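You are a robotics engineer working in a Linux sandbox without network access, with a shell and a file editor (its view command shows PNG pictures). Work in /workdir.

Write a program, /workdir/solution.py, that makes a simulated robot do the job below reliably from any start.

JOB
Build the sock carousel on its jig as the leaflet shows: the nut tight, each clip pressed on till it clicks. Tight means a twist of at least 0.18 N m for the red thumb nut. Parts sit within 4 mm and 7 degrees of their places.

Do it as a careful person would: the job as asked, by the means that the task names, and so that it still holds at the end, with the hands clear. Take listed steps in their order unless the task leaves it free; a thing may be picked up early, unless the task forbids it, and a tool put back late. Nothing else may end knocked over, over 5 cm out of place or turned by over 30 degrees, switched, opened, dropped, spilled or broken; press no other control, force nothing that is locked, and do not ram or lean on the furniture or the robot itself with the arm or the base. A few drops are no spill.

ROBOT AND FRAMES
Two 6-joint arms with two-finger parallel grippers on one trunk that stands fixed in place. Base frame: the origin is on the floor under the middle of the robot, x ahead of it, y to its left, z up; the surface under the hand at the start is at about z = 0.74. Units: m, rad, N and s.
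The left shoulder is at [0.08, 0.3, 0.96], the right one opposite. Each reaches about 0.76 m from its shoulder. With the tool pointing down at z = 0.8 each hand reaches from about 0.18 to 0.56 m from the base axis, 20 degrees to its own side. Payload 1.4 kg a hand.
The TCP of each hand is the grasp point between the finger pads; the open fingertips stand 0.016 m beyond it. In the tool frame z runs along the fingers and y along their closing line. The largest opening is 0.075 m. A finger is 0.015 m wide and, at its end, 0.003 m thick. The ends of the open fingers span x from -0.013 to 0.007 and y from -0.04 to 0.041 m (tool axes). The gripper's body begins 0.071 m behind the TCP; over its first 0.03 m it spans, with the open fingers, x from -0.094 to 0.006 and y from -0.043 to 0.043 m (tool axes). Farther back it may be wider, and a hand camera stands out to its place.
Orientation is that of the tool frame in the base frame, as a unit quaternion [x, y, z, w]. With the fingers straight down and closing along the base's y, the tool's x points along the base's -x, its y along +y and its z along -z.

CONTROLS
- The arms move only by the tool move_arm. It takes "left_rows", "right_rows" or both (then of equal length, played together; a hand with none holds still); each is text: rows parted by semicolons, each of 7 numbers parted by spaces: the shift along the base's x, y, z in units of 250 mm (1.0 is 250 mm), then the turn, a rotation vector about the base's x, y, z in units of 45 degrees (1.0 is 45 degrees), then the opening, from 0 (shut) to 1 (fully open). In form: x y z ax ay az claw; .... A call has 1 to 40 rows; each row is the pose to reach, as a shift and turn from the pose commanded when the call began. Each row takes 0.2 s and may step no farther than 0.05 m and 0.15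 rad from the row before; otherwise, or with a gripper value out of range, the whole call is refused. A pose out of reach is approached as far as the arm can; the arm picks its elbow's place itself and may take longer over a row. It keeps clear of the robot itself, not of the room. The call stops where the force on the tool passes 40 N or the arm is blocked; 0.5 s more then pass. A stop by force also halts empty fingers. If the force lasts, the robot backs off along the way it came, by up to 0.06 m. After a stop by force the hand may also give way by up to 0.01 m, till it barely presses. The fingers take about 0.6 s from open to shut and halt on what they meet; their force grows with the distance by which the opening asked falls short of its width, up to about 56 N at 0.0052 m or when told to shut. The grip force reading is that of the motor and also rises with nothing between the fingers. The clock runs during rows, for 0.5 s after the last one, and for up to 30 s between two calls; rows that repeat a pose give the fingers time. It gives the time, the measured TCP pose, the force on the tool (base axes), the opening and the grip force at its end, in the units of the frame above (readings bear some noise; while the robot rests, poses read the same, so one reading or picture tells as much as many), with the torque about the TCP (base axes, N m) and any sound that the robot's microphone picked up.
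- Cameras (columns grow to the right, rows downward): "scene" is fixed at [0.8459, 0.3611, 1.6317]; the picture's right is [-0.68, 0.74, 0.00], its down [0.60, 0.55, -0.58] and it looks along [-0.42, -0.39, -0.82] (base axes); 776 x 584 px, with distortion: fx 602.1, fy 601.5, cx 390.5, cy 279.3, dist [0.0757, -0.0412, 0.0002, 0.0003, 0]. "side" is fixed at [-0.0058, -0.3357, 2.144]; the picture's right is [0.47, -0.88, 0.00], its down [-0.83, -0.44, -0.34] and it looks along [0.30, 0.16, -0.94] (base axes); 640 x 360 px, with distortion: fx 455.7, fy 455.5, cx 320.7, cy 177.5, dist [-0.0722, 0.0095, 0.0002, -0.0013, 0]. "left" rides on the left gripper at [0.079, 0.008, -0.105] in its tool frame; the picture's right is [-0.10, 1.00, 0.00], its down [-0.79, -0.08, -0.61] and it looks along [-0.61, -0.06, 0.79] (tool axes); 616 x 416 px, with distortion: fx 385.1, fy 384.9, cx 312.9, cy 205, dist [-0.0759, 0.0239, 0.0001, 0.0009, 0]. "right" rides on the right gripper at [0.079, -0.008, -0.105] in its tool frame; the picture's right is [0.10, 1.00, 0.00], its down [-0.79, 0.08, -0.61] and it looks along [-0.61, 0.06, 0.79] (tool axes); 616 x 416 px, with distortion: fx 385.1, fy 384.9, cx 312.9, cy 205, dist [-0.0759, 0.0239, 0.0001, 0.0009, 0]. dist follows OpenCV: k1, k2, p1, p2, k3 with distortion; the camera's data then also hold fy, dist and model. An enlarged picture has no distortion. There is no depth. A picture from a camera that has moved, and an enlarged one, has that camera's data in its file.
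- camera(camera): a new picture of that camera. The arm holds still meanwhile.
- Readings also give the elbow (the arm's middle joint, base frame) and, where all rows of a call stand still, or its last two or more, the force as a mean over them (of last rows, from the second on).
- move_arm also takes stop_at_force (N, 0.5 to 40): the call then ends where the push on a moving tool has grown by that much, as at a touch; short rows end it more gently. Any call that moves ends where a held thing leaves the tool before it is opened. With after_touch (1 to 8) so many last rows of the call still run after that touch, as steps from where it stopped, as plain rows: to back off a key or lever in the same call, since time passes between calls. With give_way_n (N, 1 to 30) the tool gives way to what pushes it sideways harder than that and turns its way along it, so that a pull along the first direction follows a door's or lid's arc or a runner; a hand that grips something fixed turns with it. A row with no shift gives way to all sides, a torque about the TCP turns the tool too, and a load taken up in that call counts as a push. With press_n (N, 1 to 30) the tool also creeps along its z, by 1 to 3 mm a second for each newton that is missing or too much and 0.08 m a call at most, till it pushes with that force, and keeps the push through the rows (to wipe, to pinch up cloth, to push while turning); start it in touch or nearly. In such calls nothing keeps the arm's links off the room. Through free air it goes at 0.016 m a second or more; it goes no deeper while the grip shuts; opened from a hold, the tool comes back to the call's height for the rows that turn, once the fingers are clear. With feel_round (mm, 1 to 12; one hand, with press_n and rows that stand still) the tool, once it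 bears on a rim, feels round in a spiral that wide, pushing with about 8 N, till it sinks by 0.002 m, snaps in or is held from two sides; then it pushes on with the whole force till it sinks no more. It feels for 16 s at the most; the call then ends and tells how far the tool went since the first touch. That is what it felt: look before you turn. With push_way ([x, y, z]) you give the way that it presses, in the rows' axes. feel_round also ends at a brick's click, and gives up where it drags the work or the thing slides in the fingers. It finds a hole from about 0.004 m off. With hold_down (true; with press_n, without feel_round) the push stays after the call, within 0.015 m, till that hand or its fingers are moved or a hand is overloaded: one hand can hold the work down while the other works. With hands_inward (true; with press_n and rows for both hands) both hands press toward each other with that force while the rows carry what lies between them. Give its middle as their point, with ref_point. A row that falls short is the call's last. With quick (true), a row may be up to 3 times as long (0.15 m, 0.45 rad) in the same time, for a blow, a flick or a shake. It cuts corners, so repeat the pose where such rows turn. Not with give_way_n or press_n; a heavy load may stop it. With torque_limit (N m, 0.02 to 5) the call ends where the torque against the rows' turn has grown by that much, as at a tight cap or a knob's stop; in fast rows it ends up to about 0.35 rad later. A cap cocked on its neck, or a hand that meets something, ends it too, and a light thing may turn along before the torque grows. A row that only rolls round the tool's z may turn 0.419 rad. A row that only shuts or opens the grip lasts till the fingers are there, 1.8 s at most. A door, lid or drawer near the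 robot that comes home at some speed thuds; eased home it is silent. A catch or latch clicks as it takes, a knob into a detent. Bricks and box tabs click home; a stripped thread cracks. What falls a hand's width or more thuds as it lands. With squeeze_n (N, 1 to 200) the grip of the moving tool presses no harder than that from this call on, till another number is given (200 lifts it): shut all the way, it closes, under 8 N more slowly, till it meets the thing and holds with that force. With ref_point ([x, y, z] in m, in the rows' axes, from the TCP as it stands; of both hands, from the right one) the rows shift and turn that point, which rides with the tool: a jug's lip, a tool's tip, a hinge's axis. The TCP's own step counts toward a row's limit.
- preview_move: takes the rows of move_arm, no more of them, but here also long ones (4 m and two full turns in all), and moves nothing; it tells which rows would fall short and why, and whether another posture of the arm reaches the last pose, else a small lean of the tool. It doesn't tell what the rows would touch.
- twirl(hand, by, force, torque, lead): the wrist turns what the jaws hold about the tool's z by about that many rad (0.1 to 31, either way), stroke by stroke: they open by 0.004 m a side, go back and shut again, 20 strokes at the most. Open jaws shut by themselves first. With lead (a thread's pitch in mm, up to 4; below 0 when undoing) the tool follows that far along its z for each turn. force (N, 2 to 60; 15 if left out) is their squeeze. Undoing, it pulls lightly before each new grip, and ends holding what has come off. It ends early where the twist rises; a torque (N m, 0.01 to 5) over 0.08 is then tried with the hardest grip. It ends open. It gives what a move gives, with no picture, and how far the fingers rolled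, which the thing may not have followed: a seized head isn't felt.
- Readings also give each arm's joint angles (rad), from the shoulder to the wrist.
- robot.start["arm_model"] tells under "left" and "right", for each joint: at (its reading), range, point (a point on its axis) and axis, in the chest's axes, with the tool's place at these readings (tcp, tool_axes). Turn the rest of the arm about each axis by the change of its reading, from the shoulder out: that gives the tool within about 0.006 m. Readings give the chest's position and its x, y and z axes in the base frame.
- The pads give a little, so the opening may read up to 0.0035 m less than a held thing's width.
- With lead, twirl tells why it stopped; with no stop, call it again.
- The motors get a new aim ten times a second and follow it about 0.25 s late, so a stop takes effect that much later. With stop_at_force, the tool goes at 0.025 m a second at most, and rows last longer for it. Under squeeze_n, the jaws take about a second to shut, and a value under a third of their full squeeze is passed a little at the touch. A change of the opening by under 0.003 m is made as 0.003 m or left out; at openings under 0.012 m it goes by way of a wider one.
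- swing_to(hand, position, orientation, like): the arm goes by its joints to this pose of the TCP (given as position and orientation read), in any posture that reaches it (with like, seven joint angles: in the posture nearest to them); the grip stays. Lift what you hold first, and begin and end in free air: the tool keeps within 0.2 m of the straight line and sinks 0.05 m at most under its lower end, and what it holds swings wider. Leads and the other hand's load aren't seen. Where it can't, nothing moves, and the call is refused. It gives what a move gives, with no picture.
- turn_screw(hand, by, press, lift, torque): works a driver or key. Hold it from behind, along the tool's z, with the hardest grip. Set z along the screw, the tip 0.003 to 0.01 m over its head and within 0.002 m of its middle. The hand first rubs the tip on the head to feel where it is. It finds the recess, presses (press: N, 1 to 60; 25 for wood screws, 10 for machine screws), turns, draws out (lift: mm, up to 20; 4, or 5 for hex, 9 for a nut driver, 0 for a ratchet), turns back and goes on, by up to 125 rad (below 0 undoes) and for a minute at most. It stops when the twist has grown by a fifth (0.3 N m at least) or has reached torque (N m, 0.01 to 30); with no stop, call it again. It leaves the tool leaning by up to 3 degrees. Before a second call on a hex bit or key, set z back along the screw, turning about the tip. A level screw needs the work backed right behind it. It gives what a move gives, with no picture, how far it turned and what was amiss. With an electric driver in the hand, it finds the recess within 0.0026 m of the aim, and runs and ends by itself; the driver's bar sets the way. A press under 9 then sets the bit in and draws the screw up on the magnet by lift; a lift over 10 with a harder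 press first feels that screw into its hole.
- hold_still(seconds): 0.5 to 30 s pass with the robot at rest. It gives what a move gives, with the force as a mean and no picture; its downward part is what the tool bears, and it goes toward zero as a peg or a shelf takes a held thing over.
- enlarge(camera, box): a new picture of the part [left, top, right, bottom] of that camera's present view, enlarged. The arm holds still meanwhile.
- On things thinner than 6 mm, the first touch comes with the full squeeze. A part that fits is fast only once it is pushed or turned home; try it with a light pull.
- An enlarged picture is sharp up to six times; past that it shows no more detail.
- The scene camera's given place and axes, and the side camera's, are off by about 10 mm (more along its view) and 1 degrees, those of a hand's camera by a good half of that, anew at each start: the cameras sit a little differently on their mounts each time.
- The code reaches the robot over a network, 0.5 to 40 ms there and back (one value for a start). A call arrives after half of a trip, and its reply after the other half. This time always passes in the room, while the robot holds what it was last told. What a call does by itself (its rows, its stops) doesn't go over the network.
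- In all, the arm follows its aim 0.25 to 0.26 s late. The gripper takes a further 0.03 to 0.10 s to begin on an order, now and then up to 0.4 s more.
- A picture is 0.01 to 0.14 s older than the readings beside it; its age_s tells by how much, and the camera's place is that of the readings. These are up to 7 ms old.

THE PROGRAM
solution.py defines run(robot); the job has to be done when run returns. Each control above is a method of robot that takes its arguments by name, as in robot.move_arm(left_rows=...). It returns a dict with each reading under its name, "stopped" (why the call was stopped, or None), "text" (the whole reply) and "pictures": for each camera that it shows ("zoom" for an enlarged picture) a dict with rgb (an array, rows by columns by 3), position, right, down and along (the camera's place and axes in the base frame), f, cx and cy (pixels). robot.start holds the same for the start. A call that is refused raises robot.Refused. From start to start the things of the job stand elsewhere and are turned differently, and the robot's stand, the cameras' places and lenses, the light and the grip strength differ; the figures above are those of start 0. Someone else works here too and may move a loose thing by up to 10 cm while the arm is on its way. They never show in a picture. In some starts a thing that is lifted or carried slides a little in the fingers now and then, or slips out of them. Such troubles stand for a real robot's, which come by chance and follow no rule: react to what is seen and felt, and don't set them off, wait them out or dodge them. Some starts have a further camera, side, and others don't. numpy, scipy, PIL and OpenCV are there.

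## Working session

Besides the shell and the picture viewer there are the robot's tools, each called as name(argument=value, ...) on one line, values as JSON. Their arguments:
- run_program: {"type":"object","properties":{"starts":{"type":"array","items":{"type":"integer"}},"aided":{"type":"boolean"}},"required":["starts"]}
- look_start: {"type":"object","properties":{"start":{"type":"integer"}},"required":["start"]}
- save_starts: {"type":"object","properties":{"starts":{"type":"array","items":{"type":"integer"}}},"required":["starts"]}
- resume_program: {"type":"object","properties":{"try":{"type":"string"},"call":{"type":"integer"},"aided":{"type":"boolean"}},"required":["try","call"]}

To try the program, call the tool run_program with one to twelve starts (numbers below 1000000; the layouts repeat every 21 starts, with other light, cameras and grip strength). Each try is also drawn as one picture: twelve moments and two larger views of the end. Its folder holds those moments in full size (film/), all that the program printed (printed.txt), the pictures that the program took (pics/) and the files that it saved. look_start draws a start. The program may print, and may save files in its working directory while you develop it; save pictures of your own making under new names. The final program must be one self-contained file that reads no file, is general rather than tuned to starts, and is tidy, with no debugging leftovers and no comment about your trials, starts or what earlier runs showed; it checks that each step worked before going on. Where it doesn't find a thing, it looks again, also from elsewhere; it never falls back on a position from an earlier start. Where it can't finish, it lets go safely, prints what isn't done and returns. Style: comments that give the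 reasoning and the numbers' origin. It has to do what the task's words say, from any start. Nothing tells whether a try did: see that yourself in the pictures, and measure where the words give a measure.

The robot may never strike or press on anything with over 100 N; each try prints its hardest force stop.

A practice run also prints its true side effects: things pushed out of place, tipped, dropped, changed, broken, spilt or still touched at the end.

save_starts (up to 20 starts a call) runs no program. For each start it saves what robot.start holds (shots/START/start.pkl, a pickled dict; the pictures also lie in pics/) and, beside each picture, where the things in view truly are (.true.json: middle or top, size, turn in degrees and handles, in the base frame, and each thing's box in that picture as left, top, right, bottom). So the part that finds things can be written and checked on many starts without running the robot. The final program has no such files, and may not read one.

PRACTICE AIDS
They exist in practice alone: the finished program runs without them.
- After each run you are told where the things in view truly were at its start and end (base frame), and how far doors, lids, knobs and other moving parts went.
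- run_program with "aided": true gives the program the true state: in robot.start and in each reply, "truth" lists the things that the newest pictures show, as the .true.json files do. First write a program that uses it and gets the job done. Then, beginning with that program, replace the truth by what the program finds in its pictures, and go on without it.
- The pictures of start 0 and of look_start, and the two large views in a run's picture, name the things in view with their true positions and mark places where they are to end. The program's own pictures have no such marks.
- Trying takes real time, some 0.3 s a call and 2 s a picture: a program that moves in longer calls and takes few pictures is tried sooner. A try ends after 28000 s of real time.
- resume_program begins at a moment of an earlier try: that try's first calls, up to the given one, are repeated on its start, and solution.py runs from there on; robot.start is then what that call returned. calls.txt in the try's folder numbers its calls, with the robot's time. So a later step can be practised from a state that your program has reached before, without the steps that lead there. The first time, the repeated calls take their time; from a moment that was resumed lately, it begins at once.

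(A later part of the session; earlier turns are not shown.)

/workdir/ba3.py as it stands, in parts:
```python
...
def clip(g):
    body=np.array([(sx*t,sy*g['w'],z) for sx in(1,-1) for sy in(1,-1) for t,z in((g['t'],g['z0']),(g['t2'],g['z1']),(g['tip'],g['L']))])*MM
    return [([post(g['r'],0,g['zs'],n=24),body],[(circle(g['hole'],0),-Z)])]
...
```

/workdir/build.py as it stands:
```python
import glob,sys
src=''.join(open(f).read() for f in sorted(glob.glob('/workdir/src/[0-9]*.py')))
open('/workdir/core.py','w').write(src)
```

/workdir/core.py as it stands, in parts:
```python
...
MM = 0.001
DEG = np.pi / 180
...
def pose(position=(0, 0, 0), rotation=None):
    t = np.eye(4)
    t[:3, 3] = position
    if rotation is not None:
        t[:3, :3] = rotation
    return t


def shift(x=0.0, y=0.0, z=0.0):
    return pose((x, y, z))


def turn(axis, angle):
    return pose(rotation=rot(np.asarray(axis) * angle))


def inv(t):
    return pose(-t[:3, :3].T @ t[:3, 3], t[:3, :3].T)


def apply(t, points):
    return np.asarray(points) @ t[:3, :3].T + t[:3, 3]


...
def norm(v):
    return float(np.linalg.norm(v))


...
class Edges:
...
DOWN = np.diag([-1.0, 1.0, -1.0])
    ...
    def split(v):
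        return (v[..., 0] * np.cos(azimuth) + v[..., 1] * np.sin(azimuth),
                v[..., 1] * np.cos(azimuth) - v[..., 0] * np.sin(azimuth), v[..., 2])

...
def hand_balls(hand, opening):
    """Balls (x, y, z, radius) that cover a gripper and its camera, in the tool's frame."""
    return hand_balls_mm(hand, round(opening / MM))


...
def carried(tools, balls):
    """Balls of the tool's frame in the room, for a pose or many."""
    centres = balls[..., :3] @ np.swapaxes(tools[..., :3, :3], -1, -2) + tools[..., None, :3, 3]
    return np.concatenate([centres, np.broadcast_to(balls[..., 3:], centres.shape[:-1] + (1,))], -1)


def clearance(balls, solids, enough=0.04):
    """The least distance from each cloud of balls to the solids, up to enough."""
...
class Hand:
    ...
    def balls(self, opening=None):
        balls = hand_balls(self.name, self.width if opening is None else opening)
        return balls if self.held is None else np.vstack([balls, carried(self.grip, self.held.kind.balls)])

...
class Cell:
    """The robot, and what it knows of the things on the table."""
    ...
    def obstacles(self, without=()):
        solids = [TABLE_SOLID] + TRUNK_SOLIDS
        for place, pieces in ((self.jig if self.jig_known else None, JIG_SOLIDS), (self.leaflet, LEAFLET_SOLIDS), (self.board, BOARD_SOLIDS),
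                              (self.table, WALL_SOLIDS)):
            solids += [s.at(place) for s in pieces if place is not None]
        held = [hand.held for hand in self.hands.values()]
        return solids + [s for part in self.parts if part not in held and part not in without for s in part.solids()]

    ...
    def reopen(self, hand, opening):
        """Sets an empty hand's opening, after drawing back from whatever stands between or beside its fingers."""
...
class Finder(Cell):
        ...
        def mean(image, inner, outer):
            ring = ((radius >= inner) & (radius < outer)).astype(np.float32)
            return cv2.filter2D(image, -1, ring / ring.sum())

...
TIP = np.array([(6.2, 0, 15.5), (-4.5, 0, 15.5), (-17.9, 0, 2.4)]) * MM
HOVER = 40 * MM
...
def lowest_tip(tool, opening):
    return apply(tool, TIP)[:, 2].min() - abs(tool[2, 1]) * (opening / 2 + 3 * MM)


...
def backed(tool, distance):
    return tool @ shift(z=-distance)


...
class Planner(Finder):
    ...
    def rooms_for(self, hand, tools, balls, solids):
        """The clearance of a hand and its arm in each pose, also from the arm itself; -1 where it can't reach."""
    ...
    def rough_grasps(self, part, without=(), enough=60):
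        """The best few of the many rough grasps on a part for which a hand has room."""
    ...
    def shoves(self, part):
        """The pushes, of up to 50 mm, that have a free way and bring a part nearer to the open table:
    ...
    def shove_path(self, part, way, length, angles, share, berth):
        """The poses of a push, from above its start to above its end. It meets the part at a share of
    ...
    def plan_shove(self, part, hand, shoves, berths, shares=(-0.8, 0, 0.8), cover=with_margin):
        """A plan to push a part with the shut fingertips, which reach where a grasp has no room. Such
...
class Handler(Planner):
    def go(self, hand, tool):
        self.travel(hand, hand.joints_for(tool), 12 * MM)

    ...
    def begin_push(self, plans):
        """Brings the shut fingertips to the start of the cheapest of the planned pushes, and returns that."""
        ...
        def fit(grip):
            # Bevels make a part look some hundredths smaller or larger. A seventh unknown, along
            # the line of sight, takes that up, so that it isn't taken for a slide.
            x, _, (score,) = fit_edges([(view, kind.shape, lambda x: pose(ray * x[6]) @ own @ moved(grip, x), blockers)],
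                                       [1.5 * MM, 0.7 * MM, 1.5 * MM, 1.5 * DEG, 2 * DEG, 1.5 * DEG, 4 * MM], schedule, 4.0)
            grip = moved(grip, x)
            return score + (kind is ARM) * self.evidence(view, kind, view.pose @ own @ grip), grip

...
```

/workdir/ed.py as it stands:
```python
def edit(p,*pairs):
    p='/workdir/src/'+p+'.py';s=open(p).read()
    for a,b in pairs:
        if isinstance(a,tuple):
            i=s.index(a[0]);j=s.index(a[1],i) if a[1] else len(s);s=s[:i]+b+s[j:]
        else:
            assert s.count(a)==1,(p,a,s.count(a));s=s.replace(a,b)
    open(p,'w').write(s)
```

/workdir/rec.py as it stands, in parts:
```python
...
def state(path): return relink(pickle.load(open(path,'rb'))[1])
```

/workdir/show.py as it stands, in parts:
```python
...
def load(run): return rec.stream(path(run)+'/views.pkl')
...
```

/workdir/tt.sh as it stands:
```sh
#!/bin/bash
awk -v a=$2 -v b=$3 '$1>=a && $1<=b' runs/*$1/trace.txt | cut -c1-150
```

```bash
cd /workdir && cat > a4.py <<'EOF'
from dev import *
import rec,time,sys,core
Cell.trace=lambda *a:None
def path(self, part, way, length, angles, share, berth, off):
        kind = part.kind
        spots = apply(part.place, kind.middle + share * kind.length * (kind.high - kind.middle)) - np.outer(np.arange(0, 130, 2) * MM, way)
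        beside = (np.abs(apply(inv(part.place), spots) - kind.middle) > kind.high - kind.middle).any(axis=1)
        spot, floor = spots[beside.argmax()] - berth * way, apply(part.place, kind.balls[:, :3])[:, 2].min()
        tool = turn(Z, angles[0]) @ turn(Y, angles[1]) @ turn(Z, angles[2]) @ pose(rotation=DOWN) @ pose(-TIP[:2].mean(axis=0))
        start = pose((*spot[:2], floor + 3 * MM - lowest_tip(tool, 0))) @ tool@shift(y=-off)
        middle, end = (pose(way * s * (berth - 5 * MM + length)) @ start for s in (0.5, 1))
        return [backed(start, HOVER), backed(start, 12 * MM), start, middle, end, backed(end, HOVER)]
def search(self,part,hand,shoves,berths,shares,balls,off,N=3000):
        solids=self.obstacles([part])
        low, high = np.array([(0, len(shoves) - 0.01), (0.5, 1), (-4, 4), (0, 70 * DEG), (-4, 4), shares[::2], berths]).T
        tries = self.random.uniform(low, high, (N, 7))
        for spread in (0.08, 0.05, 0.03, 0.02, 0.01,.01, 0.005,.005, 0.003,.002):
            pushes, some = shoves[tries[:, 0].astype(int)], balls[::4] if spread > 0.01 else balls
            paths = np.array([path(self,part, push[:3], push[3] * t[1], t[2:5], *t[5:],off) for push, t in zip(pushes, tries)])
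            r1=self.rooms_for(hand, paths, some, solids);r2=clearance(carried(paths[:, :3], some), part.solids())
            rooms = np.minimum(r1.min(axis=1),r2 .min(axis=1))
            costs = -rooms
            best = np.argsort(costs)[:25]
            k, shifts = best[0], pushes[:, :3] * pushes[:, 3:4] * tries[:, 1:2];t=tries[k]
            varied = tries[best] + spread * (high - low) * self.random.normal(size=(16, 25, 7))
            tries = np.vstack([tries[best], *np.clip(varied, low, high)])
        P=paths[k];lim=np.argmin([clearance(carried(P,balls),[s]).min() for s in solids[1:]])+1
        print(hand.name,off,(r1[k]/MM).round(1),(r2[k]/MM).round(1),(shifts[k]/MM).round(),t[5:].round(3),(P[2][:3,3]/MM).round(),P[2][:3,2].round(2),P[2][:3,0].round(2),'lim',lim,flush=True)
c=rec.state(sys.argv[1]);spot=(.605,-.125) if 'start60' not in sys.argv[1] else (.18,-.132)
p=min([q for q in c.parts if not q.fitted],key=lambda q:norm(q.middle[:2]-spot))
sh=np.array(list(c.shoves(p)))
for h in [c.hands['right']] if 'start60' not in sys.argv[1] else c.hands.values():
  for off in (-.0375,-.02,0,.02,.0375):
      search(c,p,h,sh,(.005,.03),(-.8,0,.8),hand_balls(h.name,2*abs(off)),off)
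EOF
export OMP_NUM_THREADS=1; (python a4.py runs/033_start63/state111.pkl;python a4.py runs/027_start21/state182.pkl) > o1.txt & python a4.py runs/033_start60/state116.pkl > o2.txt; wait; cat o1.txt o2.txt; sed -n 21,75p src/45_things.py
```

```text
right -0.0375 [-1.  -2.5 -4.3  2.   1.9 19.4] [19.7  0.2 -4.4] [ 14. -24.   0.] [0.668 0.009] [ 604. -115.  784.] [ 0.31  0.74 -0.6 ] [-0.82  0.53  0.23] lim 3
right -0.02 [-0.4 -1.4 -1.3  3.2  3.4 11.4] [10.9 -0.4 -1. ] [ -7. -42.   0.] [-0.712  0.02 ] [616. -75. 771.] [ 0.22  0.78 -0.59] [-0.91  0.38  0.15] lim 3
right 0 [ -2.5  -9.8 -10.4  -5.9  -2.8  12.1] [12.3 -4.9 -4.3] [ -7. -40.   0.] [-0.078  0.01 ] [609. -96. 758.] [ 0.16  0.78 -0.6 ] [-0.75 -0.3  -0.59] lim 3
right 0.02 [ -5.2 -11.2 -11.4 -11.4 -11.4  -5. ] [15.2 -6.6 -6.3] [ -9. -49.   0.] [-0.095  0.006] [ 608. -112.  755.] [ 0.3   0.28 -0.91] [-0.95 -0.01 -0.32] lim 3
right 0.0375 [-7.2 -8.2 -9.4 -9.4 -9.3 -0.9] [31.7  4.4 -2.1] [ 15. -26.   0.] [0.8   0.006] [ 587. -165.  753.] [ 0.25  0.16 -0.96] [-0.97  0.07 -0.24] lim 3
right -0.0375 [6.1 6.5 3.5 3.5 3.5 7.3] [20.5  4.7  3.7] [-5. -9.  0.] [0.669 0.027] [645. -89. 780.] [ 0.4   0.45 -0.8 ] [-0.84  0.53 -0.12] lim 3
right -0.02 [3.7 4.3 3.5 3.5 3.5 6.2] [22.4  6.1  4.5] [-5. -9.  0.] [0.78  0.027] [ 644. -105.  768.] [ 0.37  0.38 -0.85] [-0.75  0.66 -0.04] lim 3
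right 0 [7.4 3.9 3.5 3.5 3.5 9.6] [23.3  6.9  5.2] [ -8. -13.   0.] [0.752 0.027] [ 633. -117.  758.] [ 0.33  0.36 -0.87] [-0.78  0.62 -0.04] lim 3
right 0.02 [ 7.   2.   0.7  0.8  0.8 11.9] [18.5  1.3  0.9] [ -9. -16.   0.] [0.73  0.018] [ 646. -137.  757.] [ 0.31  0.62 -0.72] [-0.41 -0.6  -0.69] lim 8
right 0.0375 [-2.9 -2.8 -2.9 -2.8 -2.9  7.7] [15.4  1.9  0.9] [ -6. -10.   0.] [0.657 0.022] [ 664. -137.  760.] [ 0.32  0.69 -0.65] [-0.2  -0.62 -0.75] lim 8
left -0.0375 [  3.2 -15.3 -15.3 -15.3 -15.3  -2.4] [27.3  4.   1.9] [ -6. -33.   0.] [0.505 0.007] [175. -76. 768.] [-0.13  0.22 -0.97] [-0.99 -0.03  0.13] lim 1
left -0.02 [-7.  -6.  -7.  -7.  -7.  -5.9] [29.6  3.2 -3.1] [  4. -25.   0.] [-0.8    0.007] [ 219. -120.  761.] [ 0.07 -0.15 -0.99] [ 0.01  0.99 -0.15] lim 3
left 0 [ 6.7 -0.8 -2.2 -2.2 -2.1  8. ] [30.9  5.5 -2.1] [  5. -28.   0.] [-0.536  0.007] [ 197. -117.  760.] [-0.22 -0.19 -0.96] [-0.01  0.98 -0.19] lim 1
left 0.02 [ -6.2 -12.9 -13.  -13.  -13.   -6.7] [40.  18.   9.2] [  7. -41.   0.] [-0.141  0.014] [172. -95. 766.] [-0.49 -0.53 -0.69] [ 0.02  0.78 -0.62] lim 1
left 0.0375 [ -3.6 -15.1 -15.1 -15.1 -15.1  -6.6] [40.  18.2 13.1] [ -6. -32.   0.] [0.664 0.014] [ 185. -129.  770.] [-0.14 -0.35 -0.93] [-0.92 -0.3   0.25] lim 3
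right -0.0375 [ -5.9  -9.8 -12.1 -11.9 -11.9  -5.5] [19.7 -2.8 -4. ] [ -7. -38.   0.] [-0.358  0.006] [ 218. -106.  777.] [ 0.05  0.61 -0.79] [-0.78  0.52  0.35] lim 4
right -0.02 [-4.2 -4.1 -5.9 -5.9 -5.9  1.9] [19.9 -1.7 -6.4] [  6. -32.   0.] [-0.058  0.007] [ 203. -125.  755.] [-0.14  0.61 -0.78] [0.1  0.79 0.6 ] lim 1
right 0 [ 5.1 -0.2 -2.5 -2.5 -1.8 13.6] [25.4 10.4 10. ] [  6. -32.   0.] [-0.752  0.021] [ 200. -112.  760.] [-0.19  0.34 -0.92] [-0.01 -0.94 -0.34] lim 1
right 0.02 [-7.  -6.  -7.  -7.  -7.  -4.6] [27.5  0.3 -0.1] [  5. -28.   0.] [-0.79   0.007] [ 219. -122.  761.] [ 0.07  0.09 -0.99] [-0.   -1.   -0.09] lim 3
right 0.0375 [ -1.   -5.6 -13.5 -13.5 -13.5  -8.2] [40.  30.2 25.7] [ -6. -35.   0.] [-0.208  0.027] [ 211. -119.  774.] [ 0.07 -0.41 -0.91] [-0.89 -0.44  0.14] lim 1

# The leaflet's frame: the origin under the middle of its lower edge, x away from the reader.
LEAFLET_LEAN = turn(Y, 30 * DEG)
LEAFLET = Shape([apply(shift(z=8 * MM) @ LEAFLET_LEAN, block(0, 3, -210, 210, 0, 305))])
BOARD_TOP = 12.0
BOARD = Shape([block(-145, 145, -64, 64, 0, BOARD_TOP)])


def fingers(opening, top=5):
    """Both fingers in the tool's frame, down to their top-th section. A section gives its z, the
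    x of the back edge, and the y of the inner face and of the outer face in front and behind."""
    sections = [(15, -4.5, 0.1, 2.8, 2.8), (2.4, -17.9, 0.4, 5, 4.5), (-12, -26.7, 0.7, 7.6, 7.7),
                (-27.2, -37.4, 1, 13.9, 14.6), (-46, -70, 1.3, 21.8, 18.4), (-56, -94, 1.5, 25.5, 22)][:top + 1]
    rings = [[(6.2, inner, z), (6.2, front, z), (back, inner, z), (back, behind, z)]
             for z, back, inner, front, behind in sections]
    return [(np.array(a + b) * MM + Y * opening / 2) * [1, side, 1] for side in (1, -1) for a, b in zip(rings, rings[1:])]


@functools.lru_cache(maxsize=None)
def hand_shape_mm(opening):
    return Shape(fingers(opening * MM) + [block(-94, 10, -65, 65, -100, -54)])


def hand_shape(opening):
    """The fingers and the gripper's front, as they stand in the way of their own camera."""
    return hand_shape_mm(round(opening / MM))


class Solid:
    """A box, or a cylinder along its z, that the robot keeps clear of. Sizes are in mm."""

    def __init__(self, place, low, high, cylinder=False):
        low, high = np.array(low) * MM, np.array(high) * MM
        self.place, self.half, self.cylinder = place @ pose((low + high) / 2), (high - low) / 2, cylinder

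    def at(self, place):
        return Solid(place @ self.place, -self.half / MM, self.half / MM, self.cylinder)

    def distance(self, points):
        p = np.abs((points - self.place[:3, 3]) @ self.place[:3, :3])
        if self.cylinder:
            a, b = np.hypot(p[..., 0], p[..., 1]) - self.half[0], p[..., 2] - self.half[2]
            return np.hypot(np.maximum(a, 0), np.maximum(b, 0)) + np.minimum(np.maximum(a, b), 0)
        a, b, c = np.moveaxis(p - self.half, -1, 0)
        outside = np.sqrt(np.maximum(a, 0) ** 2 + np.maximum(b, 0) ** 2 + np.maximum(c, 0) ** 2)
        return outside + np.minimum(np.maximum(np.maximum(a, b), c), 0)


def solid_box(x0, x1, y0, y1, z0, z1):
    return Solid(np.eye(4), (x0, y0, z0), (x1, y1, z1))


def solid_post(radius, z0, z1, x=0.0, y=0.0):
    return Solid(np.eye(4), (x - radius, y - radius, z0), (x + radius, y + radius, z1), True)
```

```bash
cd /workdir && cat > e2.py <<'EOF'
from ed import edit
edit('80_plan',
('''    def shove_path(self, part, way, length, angles, share, berth):
        """The poses of a push, from above its start to above its end. It meets the part at a share of
        the way from its middle to its end. The fingertips come down a berth away from it."""''',
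'''    def shove_path(self, part, way, length, finger, angles, share, berth):
        """The poses of a push, from above its start to above its end. The fingertip that stands at y = finger
        comes down a berth away from the part, and meets it at a share of the way from its middle to its end."""'''),
("lowest_tip(tool, 0))) @ tool\n        middle, end","lowest_tip(tool, 0))) @ tool @ shift(y=-finger)\n        middle, end"),
('''shares=(-0.8, 0, 0.8), cover=with_margin):
        """A plan to push a part with the shut fingertips, which reach where a grasp has no room. Such
        places are narrow, so the best of some random tries are varied till they fit. berths gives the
        least and the most berth; shares the first, the best and the last place along the part."""
        solids, balls = self.obstacles([part]), cover(hand_balls(hand.name, 0))''',
'''shares=(-0.8, 0, 0.8), finger=0.0, cover=with_margin):
        """A plan to push a part with a fingertip, which reaches where a grasp has no room. Such places
        are narrow, so the best of some random tries are varied till they fit. berths gives the least
        and the most berth; shares the first, the best and the last place along the part."""
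        solids, balls = self.obstacles([part]), cover(hand_balls(hand.name, 2 * abs(finger)))'''),
("push[3] * t[1], t[2:5]","push[3] * t[1], finger, t[2:5]"),
("        return SimpleNamespace(cost=costs[k] + (cover is bare), hand=hand, path=paths[k], shift=shifts[k], room=rooms[k]) if rooms[k] > 0 else None",
"""        plan = SimpleNamespace(cost=costs[k] + (cover is bare), hand=hand, opening=2 * abs(finger), path=paths[k], shift=shifts[k], room=rooms[k])
        return plan if rooms[k] > 0 else None"""))
edit('85_handle',
("Brings the shut fingertips","Brings the fingertips"),
("self.reopen(hand, 0.0)\n        self.go(hand, above)","self.reopen(hand, plan.opening)\n        self.go(hand, above)"),
("hand.name, plan.room / MM, plan.cost,","hand.name, plan.room / MM, plan.opening, plan.cost,"),
('''        plan = self.begin_push(self.plan_shove(part, hand, shoves, (5 * MM, 35 * MM), cover=cover)
                               for cover in (with_margin, bare) for hand in self.hands.values())
''','''        # An open finger stands off to one side, and so reaches farther under the jig's rim than shut ones.
        plan = self.begin_push(self.plan_shove(part, hand, shoves, (5 * MM, 35 * MM), finger=finger * MM, cover=cover)
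                               for cover in (with_margin, bare) for finger in (0, -20, 20) for hand in self.hands.values())
'''))
EOF
python e2.py && python build.py && cat > a9.py <<'EOF'
from dev import *
import rec,sys,time,glob,core
Cell.trace=lambda *a:None
fs=[sorted(glob.glob(d+'/state*.pkl'),key=lambda s:int(s.split('state')[1][:-4])) for d in sorted(glob.glob('runs/033_*')+glob.glob('runs/029_*')+glob.glob('runs/027_*'))]
for f in fs[int(sys.argv[1])::2]:
  if len(f)<2: continue
  c=rec.state(f[1]);t=time.time();o=[]
  for p in c.parts:
    if p.fitted: continue
    g=c.rough_grasps(p,[q for q in c.parts if not q.fitted],30)
    if len(g)<30: o.append((p.kind.name,p.middle.round(3).tolist(),len(g)))
  s=int(f[1].split('start')[1].split('/')[0]);print(s,s%21,round(time.time()-t),o,flush=True)
EOF
export OMP_NUM_THREADS=1; python a9.py 0 > o1.txt & python a9.py 1 > o2.txt; wait; cat o1.txt o2.txt | sort -k2n
```

```text
21 0 13 [('blue clip', [0.613, -0.124, 0.747], 0)]
42 0 12 []
63 0 12 [('blue clip', [0.604, -0.122, 0.747], 0)]
22 1 18 [('blue clip', [0.756, 0.18, 0.748], 2)]
43 1 16 [('blue clip', [0.755, 0.18, 0.748], 6)]
23 2 19 [('blue clip', [0.177, -0.336, 0.748], 23)]
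44 2 18 []
24 3 15 [('arm', [0.628, 0.099, 0.75], 2), ('yellow clip', [0.602, -0.194, 0.747], 22)]
45 3 14 [('arm', [0.63, 0.097, 0.749], 2)]
66 3 14 [('arm', [0.629, 0.098, 0.748], 2)]
25 4 17 []
46 4 15 []
26 5 16 []
47 5 17 []
27 6 9 [('blue clip', [0.608, -0.056, 0.748], 19)]
48 6 14 [('blue clip', [0.607, -0.057, 0.748], 25)]
28 7 13 [('arm', [0.621, -0.055, 0.751], 28)]
49 7 12 []
29 8 16 []
50 8 15 []
30 9 18 []
51 9 16 []
31 10 17 []
52 10 16 []
32 11 13 []
33 12 16 []
34 13 18 []
35 14 13 [('clamp disc', [0.624, 0.055, 0.746], 4)]
36 15 13 [('blue clip', [0.647, 0.02, 0.747], 27)]
37 16 14 []
58 16 14 []
38 17 14 []
59 17 13 []
39 18 15 [('yellow clip', [0.2, -0.311, 0.746], 19), ('blue clip', [0.18, -0.133, 0.748], 0), ('yellow clip', [0.173, -0.399, 0.747], 0)]
60 18 15 [('yellow clip', [0.178, -0.398, 0.748], 3), ('blue clip', [0.182, -0.131, 0.748], 0)]
40 19 15 [('yellow clip', [0.609, 0.018, 0.746], 16)]
```

```bash
cd /workdir && cat show.py | head -20; sed -n 1,60p src/30_view.py; cat > a10.py <<'EOF'
from dev import *
import glob
from show import load
for r in sorted(glob.glob('runs/033_*')):
    a=[]
    for n,tag,v,P,G in load(r[5:]):
        if tag=='seen':
            m=v.rgb[:250].mean(axis=2);a.append((np.median(m),(m>180).mean(),(m>200).mean()))
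    a=np.array(a);print(r,len(a),np.percentile(a[:,0],[10,50,90,100]).round(),np.percentile(a[:,1],[50,90,100]).round(2),np.percentile(a[:,2],[50,90,100]).round(2))
EOF
OMP_NUM_THREADS=1 python a10.py
```

```text
# python show.py RUN sel [cols] [width] [raw]; sel: comma list of call numbers, ranges a-b, or tags (tag@a-b)
from dev import *
import sys,rec,glob
def path(run): return glob.glob(f'/workdir/runs/*{run}')[0] if not run.startswith('/') else run
def load(run): return rec.stream(path(run)+'/views.pkl')
def match(s,n,tag):
    if '@' in s: t,r=s.split('@');return t==tag and match(r,n,tag)
    if not s[0].isdigit(): return s==tag
    a,*b=map(int,s.split('-'));return a<=n<=(b[0] if b else a)
if __name__=='__main__':
    a=sys.argv;ims=[];lab=[]
    for n,tag,v,P,G in load(a[1]):
        if any(match(s,n,tag) for s in a[2].split(',')):
            ims.append(v.rgb if 'raw' in a else draw(v,[(NAMED[k],inv(v.pose)@p) for k,p in P if (inv(v.pose)@p)[2,3]>.02]));lab.append(f'{n} {tag}')
    cols=int(a[3]) if len(a)>3 else 4
    grid(ims[:30],'/workdir/v/a.png',min(cols,len(ims)),int(a[4]) if len(a)>4 else 460,lab)


# ---------------------------------------------------------------- pictures and edge fitting

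class View:
    """A picture without distortion. The camera's frame has x right, y down, z along the view."""

    def __init__(self, picture, camera=None):
        self.camera, self.q, self.terms = camera, None, None
        self.rgb = np.ascontiguousarray(picture["rgb"])
        self.f, self.centre = picture["f"], np.array([picture["cx"], picture["cy"]])
        if "dist" in picture:
            k = np.array([[self.f, 0, self.centre[0]], [0, picture["fy"], self.centre[1]], [0, 0, 1]])
            even = k.copy()
            even[1, 1] = self.f
            maps = cv2.initUndistortRectifyMap(k, np.array(picture["dist"], float), None, even,
                                               self.rgb.shape[1::-1], cv2.CV_32FC1)
            self.rgb = cv2.remap(self.rgb, *maps, cv2.INTER_CUBIC, borderMode=cv2.BORDER_REPLICATE)
        axes = np.array([picture["right"], picture["down"], picture["along"]]).T
        self.given = pose(picture["position"], Rotation.from_matrix(axes).as_matrix())
        self.pose = self.given
        self.size = np.array(self.rgb.shape[1::-1])
        # On a log scale an edge is as strong in shadow as in light. Colour counts more than
        # brightness, since shadows have edges in brightness alone.
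        r, g, b = np.log(cv2.GaussianBlur(self.rgb.astype(np.float32), (0, 0), 0.8) + 12).transpose(2, 0, 1)
        self.tones = np.dstack([(r + g + b) / 3, 1.2 * (r - g), 0.9 * (r + g) / 2 - 0.9 * b])
        self.known_slopes = {}

    def slopes(self, blur):
        """The tones' slopes along x and y, and their products, from which a step's height in any direction follows."""
        if blur not in self.known_slopes:
            image = cv2.GaussianBlur(self.tones, (0, 0), 0.8 * blur)
            dx, dy = (cv2.Sobel(image, -1, *d) * (blur / 4) for d in ((1, 0), (0, 1)))
            self.known_slopes = {blur: (dx, dy, np.dstack([np.einsum("ijk,ijk->ij", a, b) for a, b in ((dx, dx), (dx, dy), (dy, dy))]))}
        return self.known_slopes[blur]

    def balance(self):
        """The colour cast, as the commonest tint of what is seen of the grey table."""
        uv = self.project(grid_of(np.arange(0.25, 0.65, 0.01), np.arange(-0.5, 0.6, 0.01), [TABLE]))
        light, *tint = sample(self.tones, uv[self.inside(uv)][:, None])[:, 0].T
        tint = np.array(tint).T[(light > np.log(70)) & (np.abs(tint).max(axis=0) < 0.45)]
        if len(tint) < 50:
            return np.zeros(3, np.float32)
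        middle = np.median(tint, axis=0)
        for width in (0.15, 0.1, 0.06):
            weight = np.exp(-((tint - middle) ** 2).sum(axis=1) / width ** 2) + 1e-9
            middle = weight @ tint / weight.sum()
        return np.r_[0, middle].astype(np.float32)

    def without_picture(self):
        return SimpleNamespace(camera=self.camera, q=self.q, terms=self.terms, given=self.given)

    def reaches(self, point, widths):
        """Search widths given in mm at a point, as pixels."""
        scale = self.f / norm(point - self.pose[:3, 3])
        return [max(3, int(width * MM * scale)) for width in widths]

    def pixels(self, points):
        """Pixels of points given in the camera's frame."""
        return points[..., :2] / np.maximum(points[..., 2:], 1e-3) * self.f + self.centre
runs/033_start43 53 [118. 151. 170. 190.] [0.16 0.4  0.56] [0.03 0.16 0.28]
runs/033_start46 50 [ 88. 115. 146. 150.] [0.01 0.08 0.22] [0.   0.03 0.13]
runs/033_start47 48 [ 97. 118. 155. 178.] [0.08 0.39 0.49] [0.02 0.3  0.36]
runs/033_start48 45 [ 99. 127. 158. 170.] [0.06 0.27 0.42] [0.01 0.09 0.17]
runs/033_start49 47 [137. 160. 195. 214.] [0.3  0.6  0.73] [0.12 0.42 0.66]
runs/033_start50 55 [136. 165. 189. 212.] [0.36 0.55 0.69] [0.13 0.37 0.56]
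runs/033_start51 59 [ 88. 103. 130. 148.] [0.   0.07 0.22] [0.   0.02 0.07]
runs/033_start58 141 [140. 171. 190. 221.] [0.41 0.6  0.85] [0.31 0.42 0.69]
runs/033_start59 59 [103. 129. 166. 210.] [0.08 0.39 0.71] [0.02 0.16 0.59]
runs/033_start60 65 [ 83. 129. 152. 172.] [0.06 0.27 0.4 ] [0.01 0.07 0.24]
runs/033_start63 92 [112. 133. 153. 171.] [0.12 0.3  0.41] [0.04 0.19 0.29]
runs/033_start66 64 [ 97. 124. 158. 195.] [0.04 0.26 0.6 ] [0.   0.1  0.45]
```

```bash
cd /workdir && grep -n "TROUBLE" runs/033_start58/trace.txt runs/033_start63/trace.txt | cut -c1-130; ./tt.sh 033_start58 195 300 | cut -c1-140 | head -70; cat ms.py
```

```text
runs/033_start58/trace.txt:109:248 TROUBLE no arm could be fetched
runs/033_start58/trace.txt:140:306 TROUBLE no arm could be fetched
runs/033_start58/trace.txt:168:350 TROUBLE no arm could be fetched
runs/033_start58/trace.txt:218:407 TROUBLE no arm could be fetched
runs/033_start58/trace.txt:250:437 TROUBLE no arm could be fetched
runs/033_start58/trace.txt:282:467 TROUBLE no arm could be fetched
runs/033_start58/trace.txt:314:497 TROUBLE no arm could be fetched
runs/033_start63/trace.txt:450:915 TROUBLE the blue clip doesn't go on
runs/033_start63/trace.txt:607:1238 TROUBLE no blue clip could be fetched
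195 target 0.7 180 [-0.3 -0.4 -0.5  0.   0.   0. ] [-0.7  0.1  1.1]
195 arm 0.417 0.898 [-2.6  1.   0.1]
195 step fit 1 x arm sim 293 wall 456 cpu 27
197 seen [0, 1, 1, 5, 5]
202 seen [1, 1, 1, 5, 5]
202 plan arm True 0.229 right [6. 0. 0.] [23.5  0.  17.4] 0.03 [279.1  14.1 750.1] [ 436.1 -150.   820. ]
208 seen [1, 1, 1, 5, 5]
208 plan arm True 1.298 right [6. 0. 0.] [38.5 -0.  17.4] 0.03 [330.4   4.3 751. ] [ 436.1 -150.   820. ]
210 seen [0, 1, 1, 5, 5]
213 seen [1, 1, 1, 5, 5]
213 plan arm True 0.225 right [6. 0. 0.] [23.5 -0.  17.4] 0.03 [279.6  16.  750.5] [ 436.1 -150.   820. ]
216 seen [1, 1, 1, 5, 5]
216 plan arm True 1.239 right [6. 0. 0.] [38.5  0.  17.4] 0.03 [330.3   4.2 751.8] [ 436.1 -150.   820. ]
218 seen [0, 1, 1, 5, 5]
222 seen [1, 1, 1, 5, 5]
222 plan arm True 0.229 right [6. 0. 0.] [23.5  0.  17.4] 0.03 [275.2  11.6 749.8] [ 436.1 -150.   820. ]
226 seen [1, 1, 1, 5, 5]
226 plan arm True 1.256 right [6. 0. 0.] [38.5  0.  17.4] 0.03 [330.8   4.3 751.7] [ 436.1 -150.   820. ]
228 seen [1, 1, 1, 5, 5]
229 pin [22. 40.] 1.0 0.224 [334.8   3.8 751.9] 0.108
229 plan arm False 1.492 right [6. 0. 0.] [20.5 -0.  17.4] 0.03 [334.8   3.8 751.9] [286.8   6.3 740. ]
231 seen [1, 1, 1, 5, 5]
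232 pin [38. 49.] 0.75 0.823 [331.4   4.8 752.2] -0.796
232 plan arm True 1.23 right [6. 0. 0.] [38.5  0.  17.4] 0.03 [331.4   4.8 752.2] [ 436.1 -150.   820. ]
234 seen [0, 1, 1, 5, 5]
237 seen [1, 1, 1, 5, 5]
237 plan arm True 0.523 right [6. 0. 0.] [23.5 -0.  17.4] 0.03 [309.   10.3 749.9] [ 436.1 -150.   820. ]
240 seen [0, 1, 1, 5, 5]
244 seen [1, 1, 1, 5, 5]
244 plan arm True 0.24 right [6. 0. 0.] [23.5  0.  17.4] 0.03 [277.6  13.6 749.5] [ 436.1 -150.   820. ]
248 seen [1, 1, 1, 5, 5]
248 TROUBLE no arm could be fetched
248 step fit 1 x arm sim 383 wall 585 cpu 36
248 plan arm True 1.255 right [6. 0. 0.] [38.5  0.  17.4] 0.03 [331.3   3.9 751.6] [ 436.1 -150.   820. ]
250 seen [0, 1, 1, 5, 5]
254 seen [1, 1, 1, 5, 5]
254 plan arm True 1.266 right [6. 0. 0.] [23.5  0.  17.4] 0.03 [279.   13.1 749.6] [ 436.1 -150.   820. ]
258 seen [1, 1, 1, 5, 5]
258 plan arm True 1.258 right [6. 0. 0.] [38.5  0.  17.4] 0.03 [330.6   4.3 751.4] [ 436.1 -150.   820. ]
260 seen [0, 1, 1, 5, 5]
263 seen [0, 1, 1, 5, 5]
268 seen [1, 1, 1, 5, 5]
268 plan arm True 1.268 right [6. 0. 0.] [23.5  0.  17.4] 0.03 [280.9  14.2 749.6] [ 436.1 -150.   820. ]
274 seen [1, 1, 1, 5, 5]
274 plan arm True 1.267 right [6. 0. 0.] [38.5 -0.  17.4] 0.03 [331.    4.1 751.4] [ 436.1 -150.   820. ]
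276 seen [0, 1, 1, 5, 5]
280 seen [1, 1, 1, 5, 5]
280 plan arm True 1.244 right [6. 0. 0.] [23.5  0.  17.4] 0.03 [278.3  13.7 750.4] [ 436.1 -150.   820. ]
284 seen [1, 1, 1, 5, 5]
284 plan arm True 1.24 right [6. 0. 0.] [38.5 -0.  17.4] 0.03 [330.2   4.6 751.6] [ 436.1 -150.   820. ]
286 seen [1, 1, 1, 5, 5]
287 pin [21. 19.] 1.0 0.316 [334.    3.9 751.7] -0.213
291 seen [1, 1, 1, 5, 5]
291 plan arm True 1.271 right [6. 0. 0.] [23.5  0.  17.4] 0.03 [279.   13.2 749.8] [ 436.1 -150.   820. ]
295 seen [1, 1, 1, 5, 5]
295 plan arm True 1.257 right [6. 0. 0.] [38.5  0.  17.4] 0.03 [331.3   4.1 751.2] [ 436.1 -150.   820. ]
297 seen [1, 1, 1, 5, 5]
298 pin [22. 20.] 1.0 0.299 [334.6   3.5 751.9] -0.134
# python ms.py cols width [raw] RUN:sel RUN:sel ...
from show import *
a=sys.argv;ims=[];lab=[]
for spec in a[3:]:
    if spec=='raw': continue
    r,sel=spec.split(':')
    for n,tag,v,P,G in load(r):
        if any(match(s,n,tag) for s in sel.split(',')):
            ims.append(v.rgb if 'raw' in a else draw(v,[(NAMED[k],inv(v.pose)@p) for k,p in P if (inv(v.pose)@p)[2,3]>.02]));lab.append(f'{r[-2:]} {n} {tag}')
grid(ims[:30],'/workdir/v/a.png',min(int(a[1]),len(ims)),int(a[2]),lab)
```

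```bash
cd /workdir && OMP_NUM_THREADS=1 python ms.py 3 520 033_start58:seen@202-218,pin@229-232
```

```text
(no output)
```

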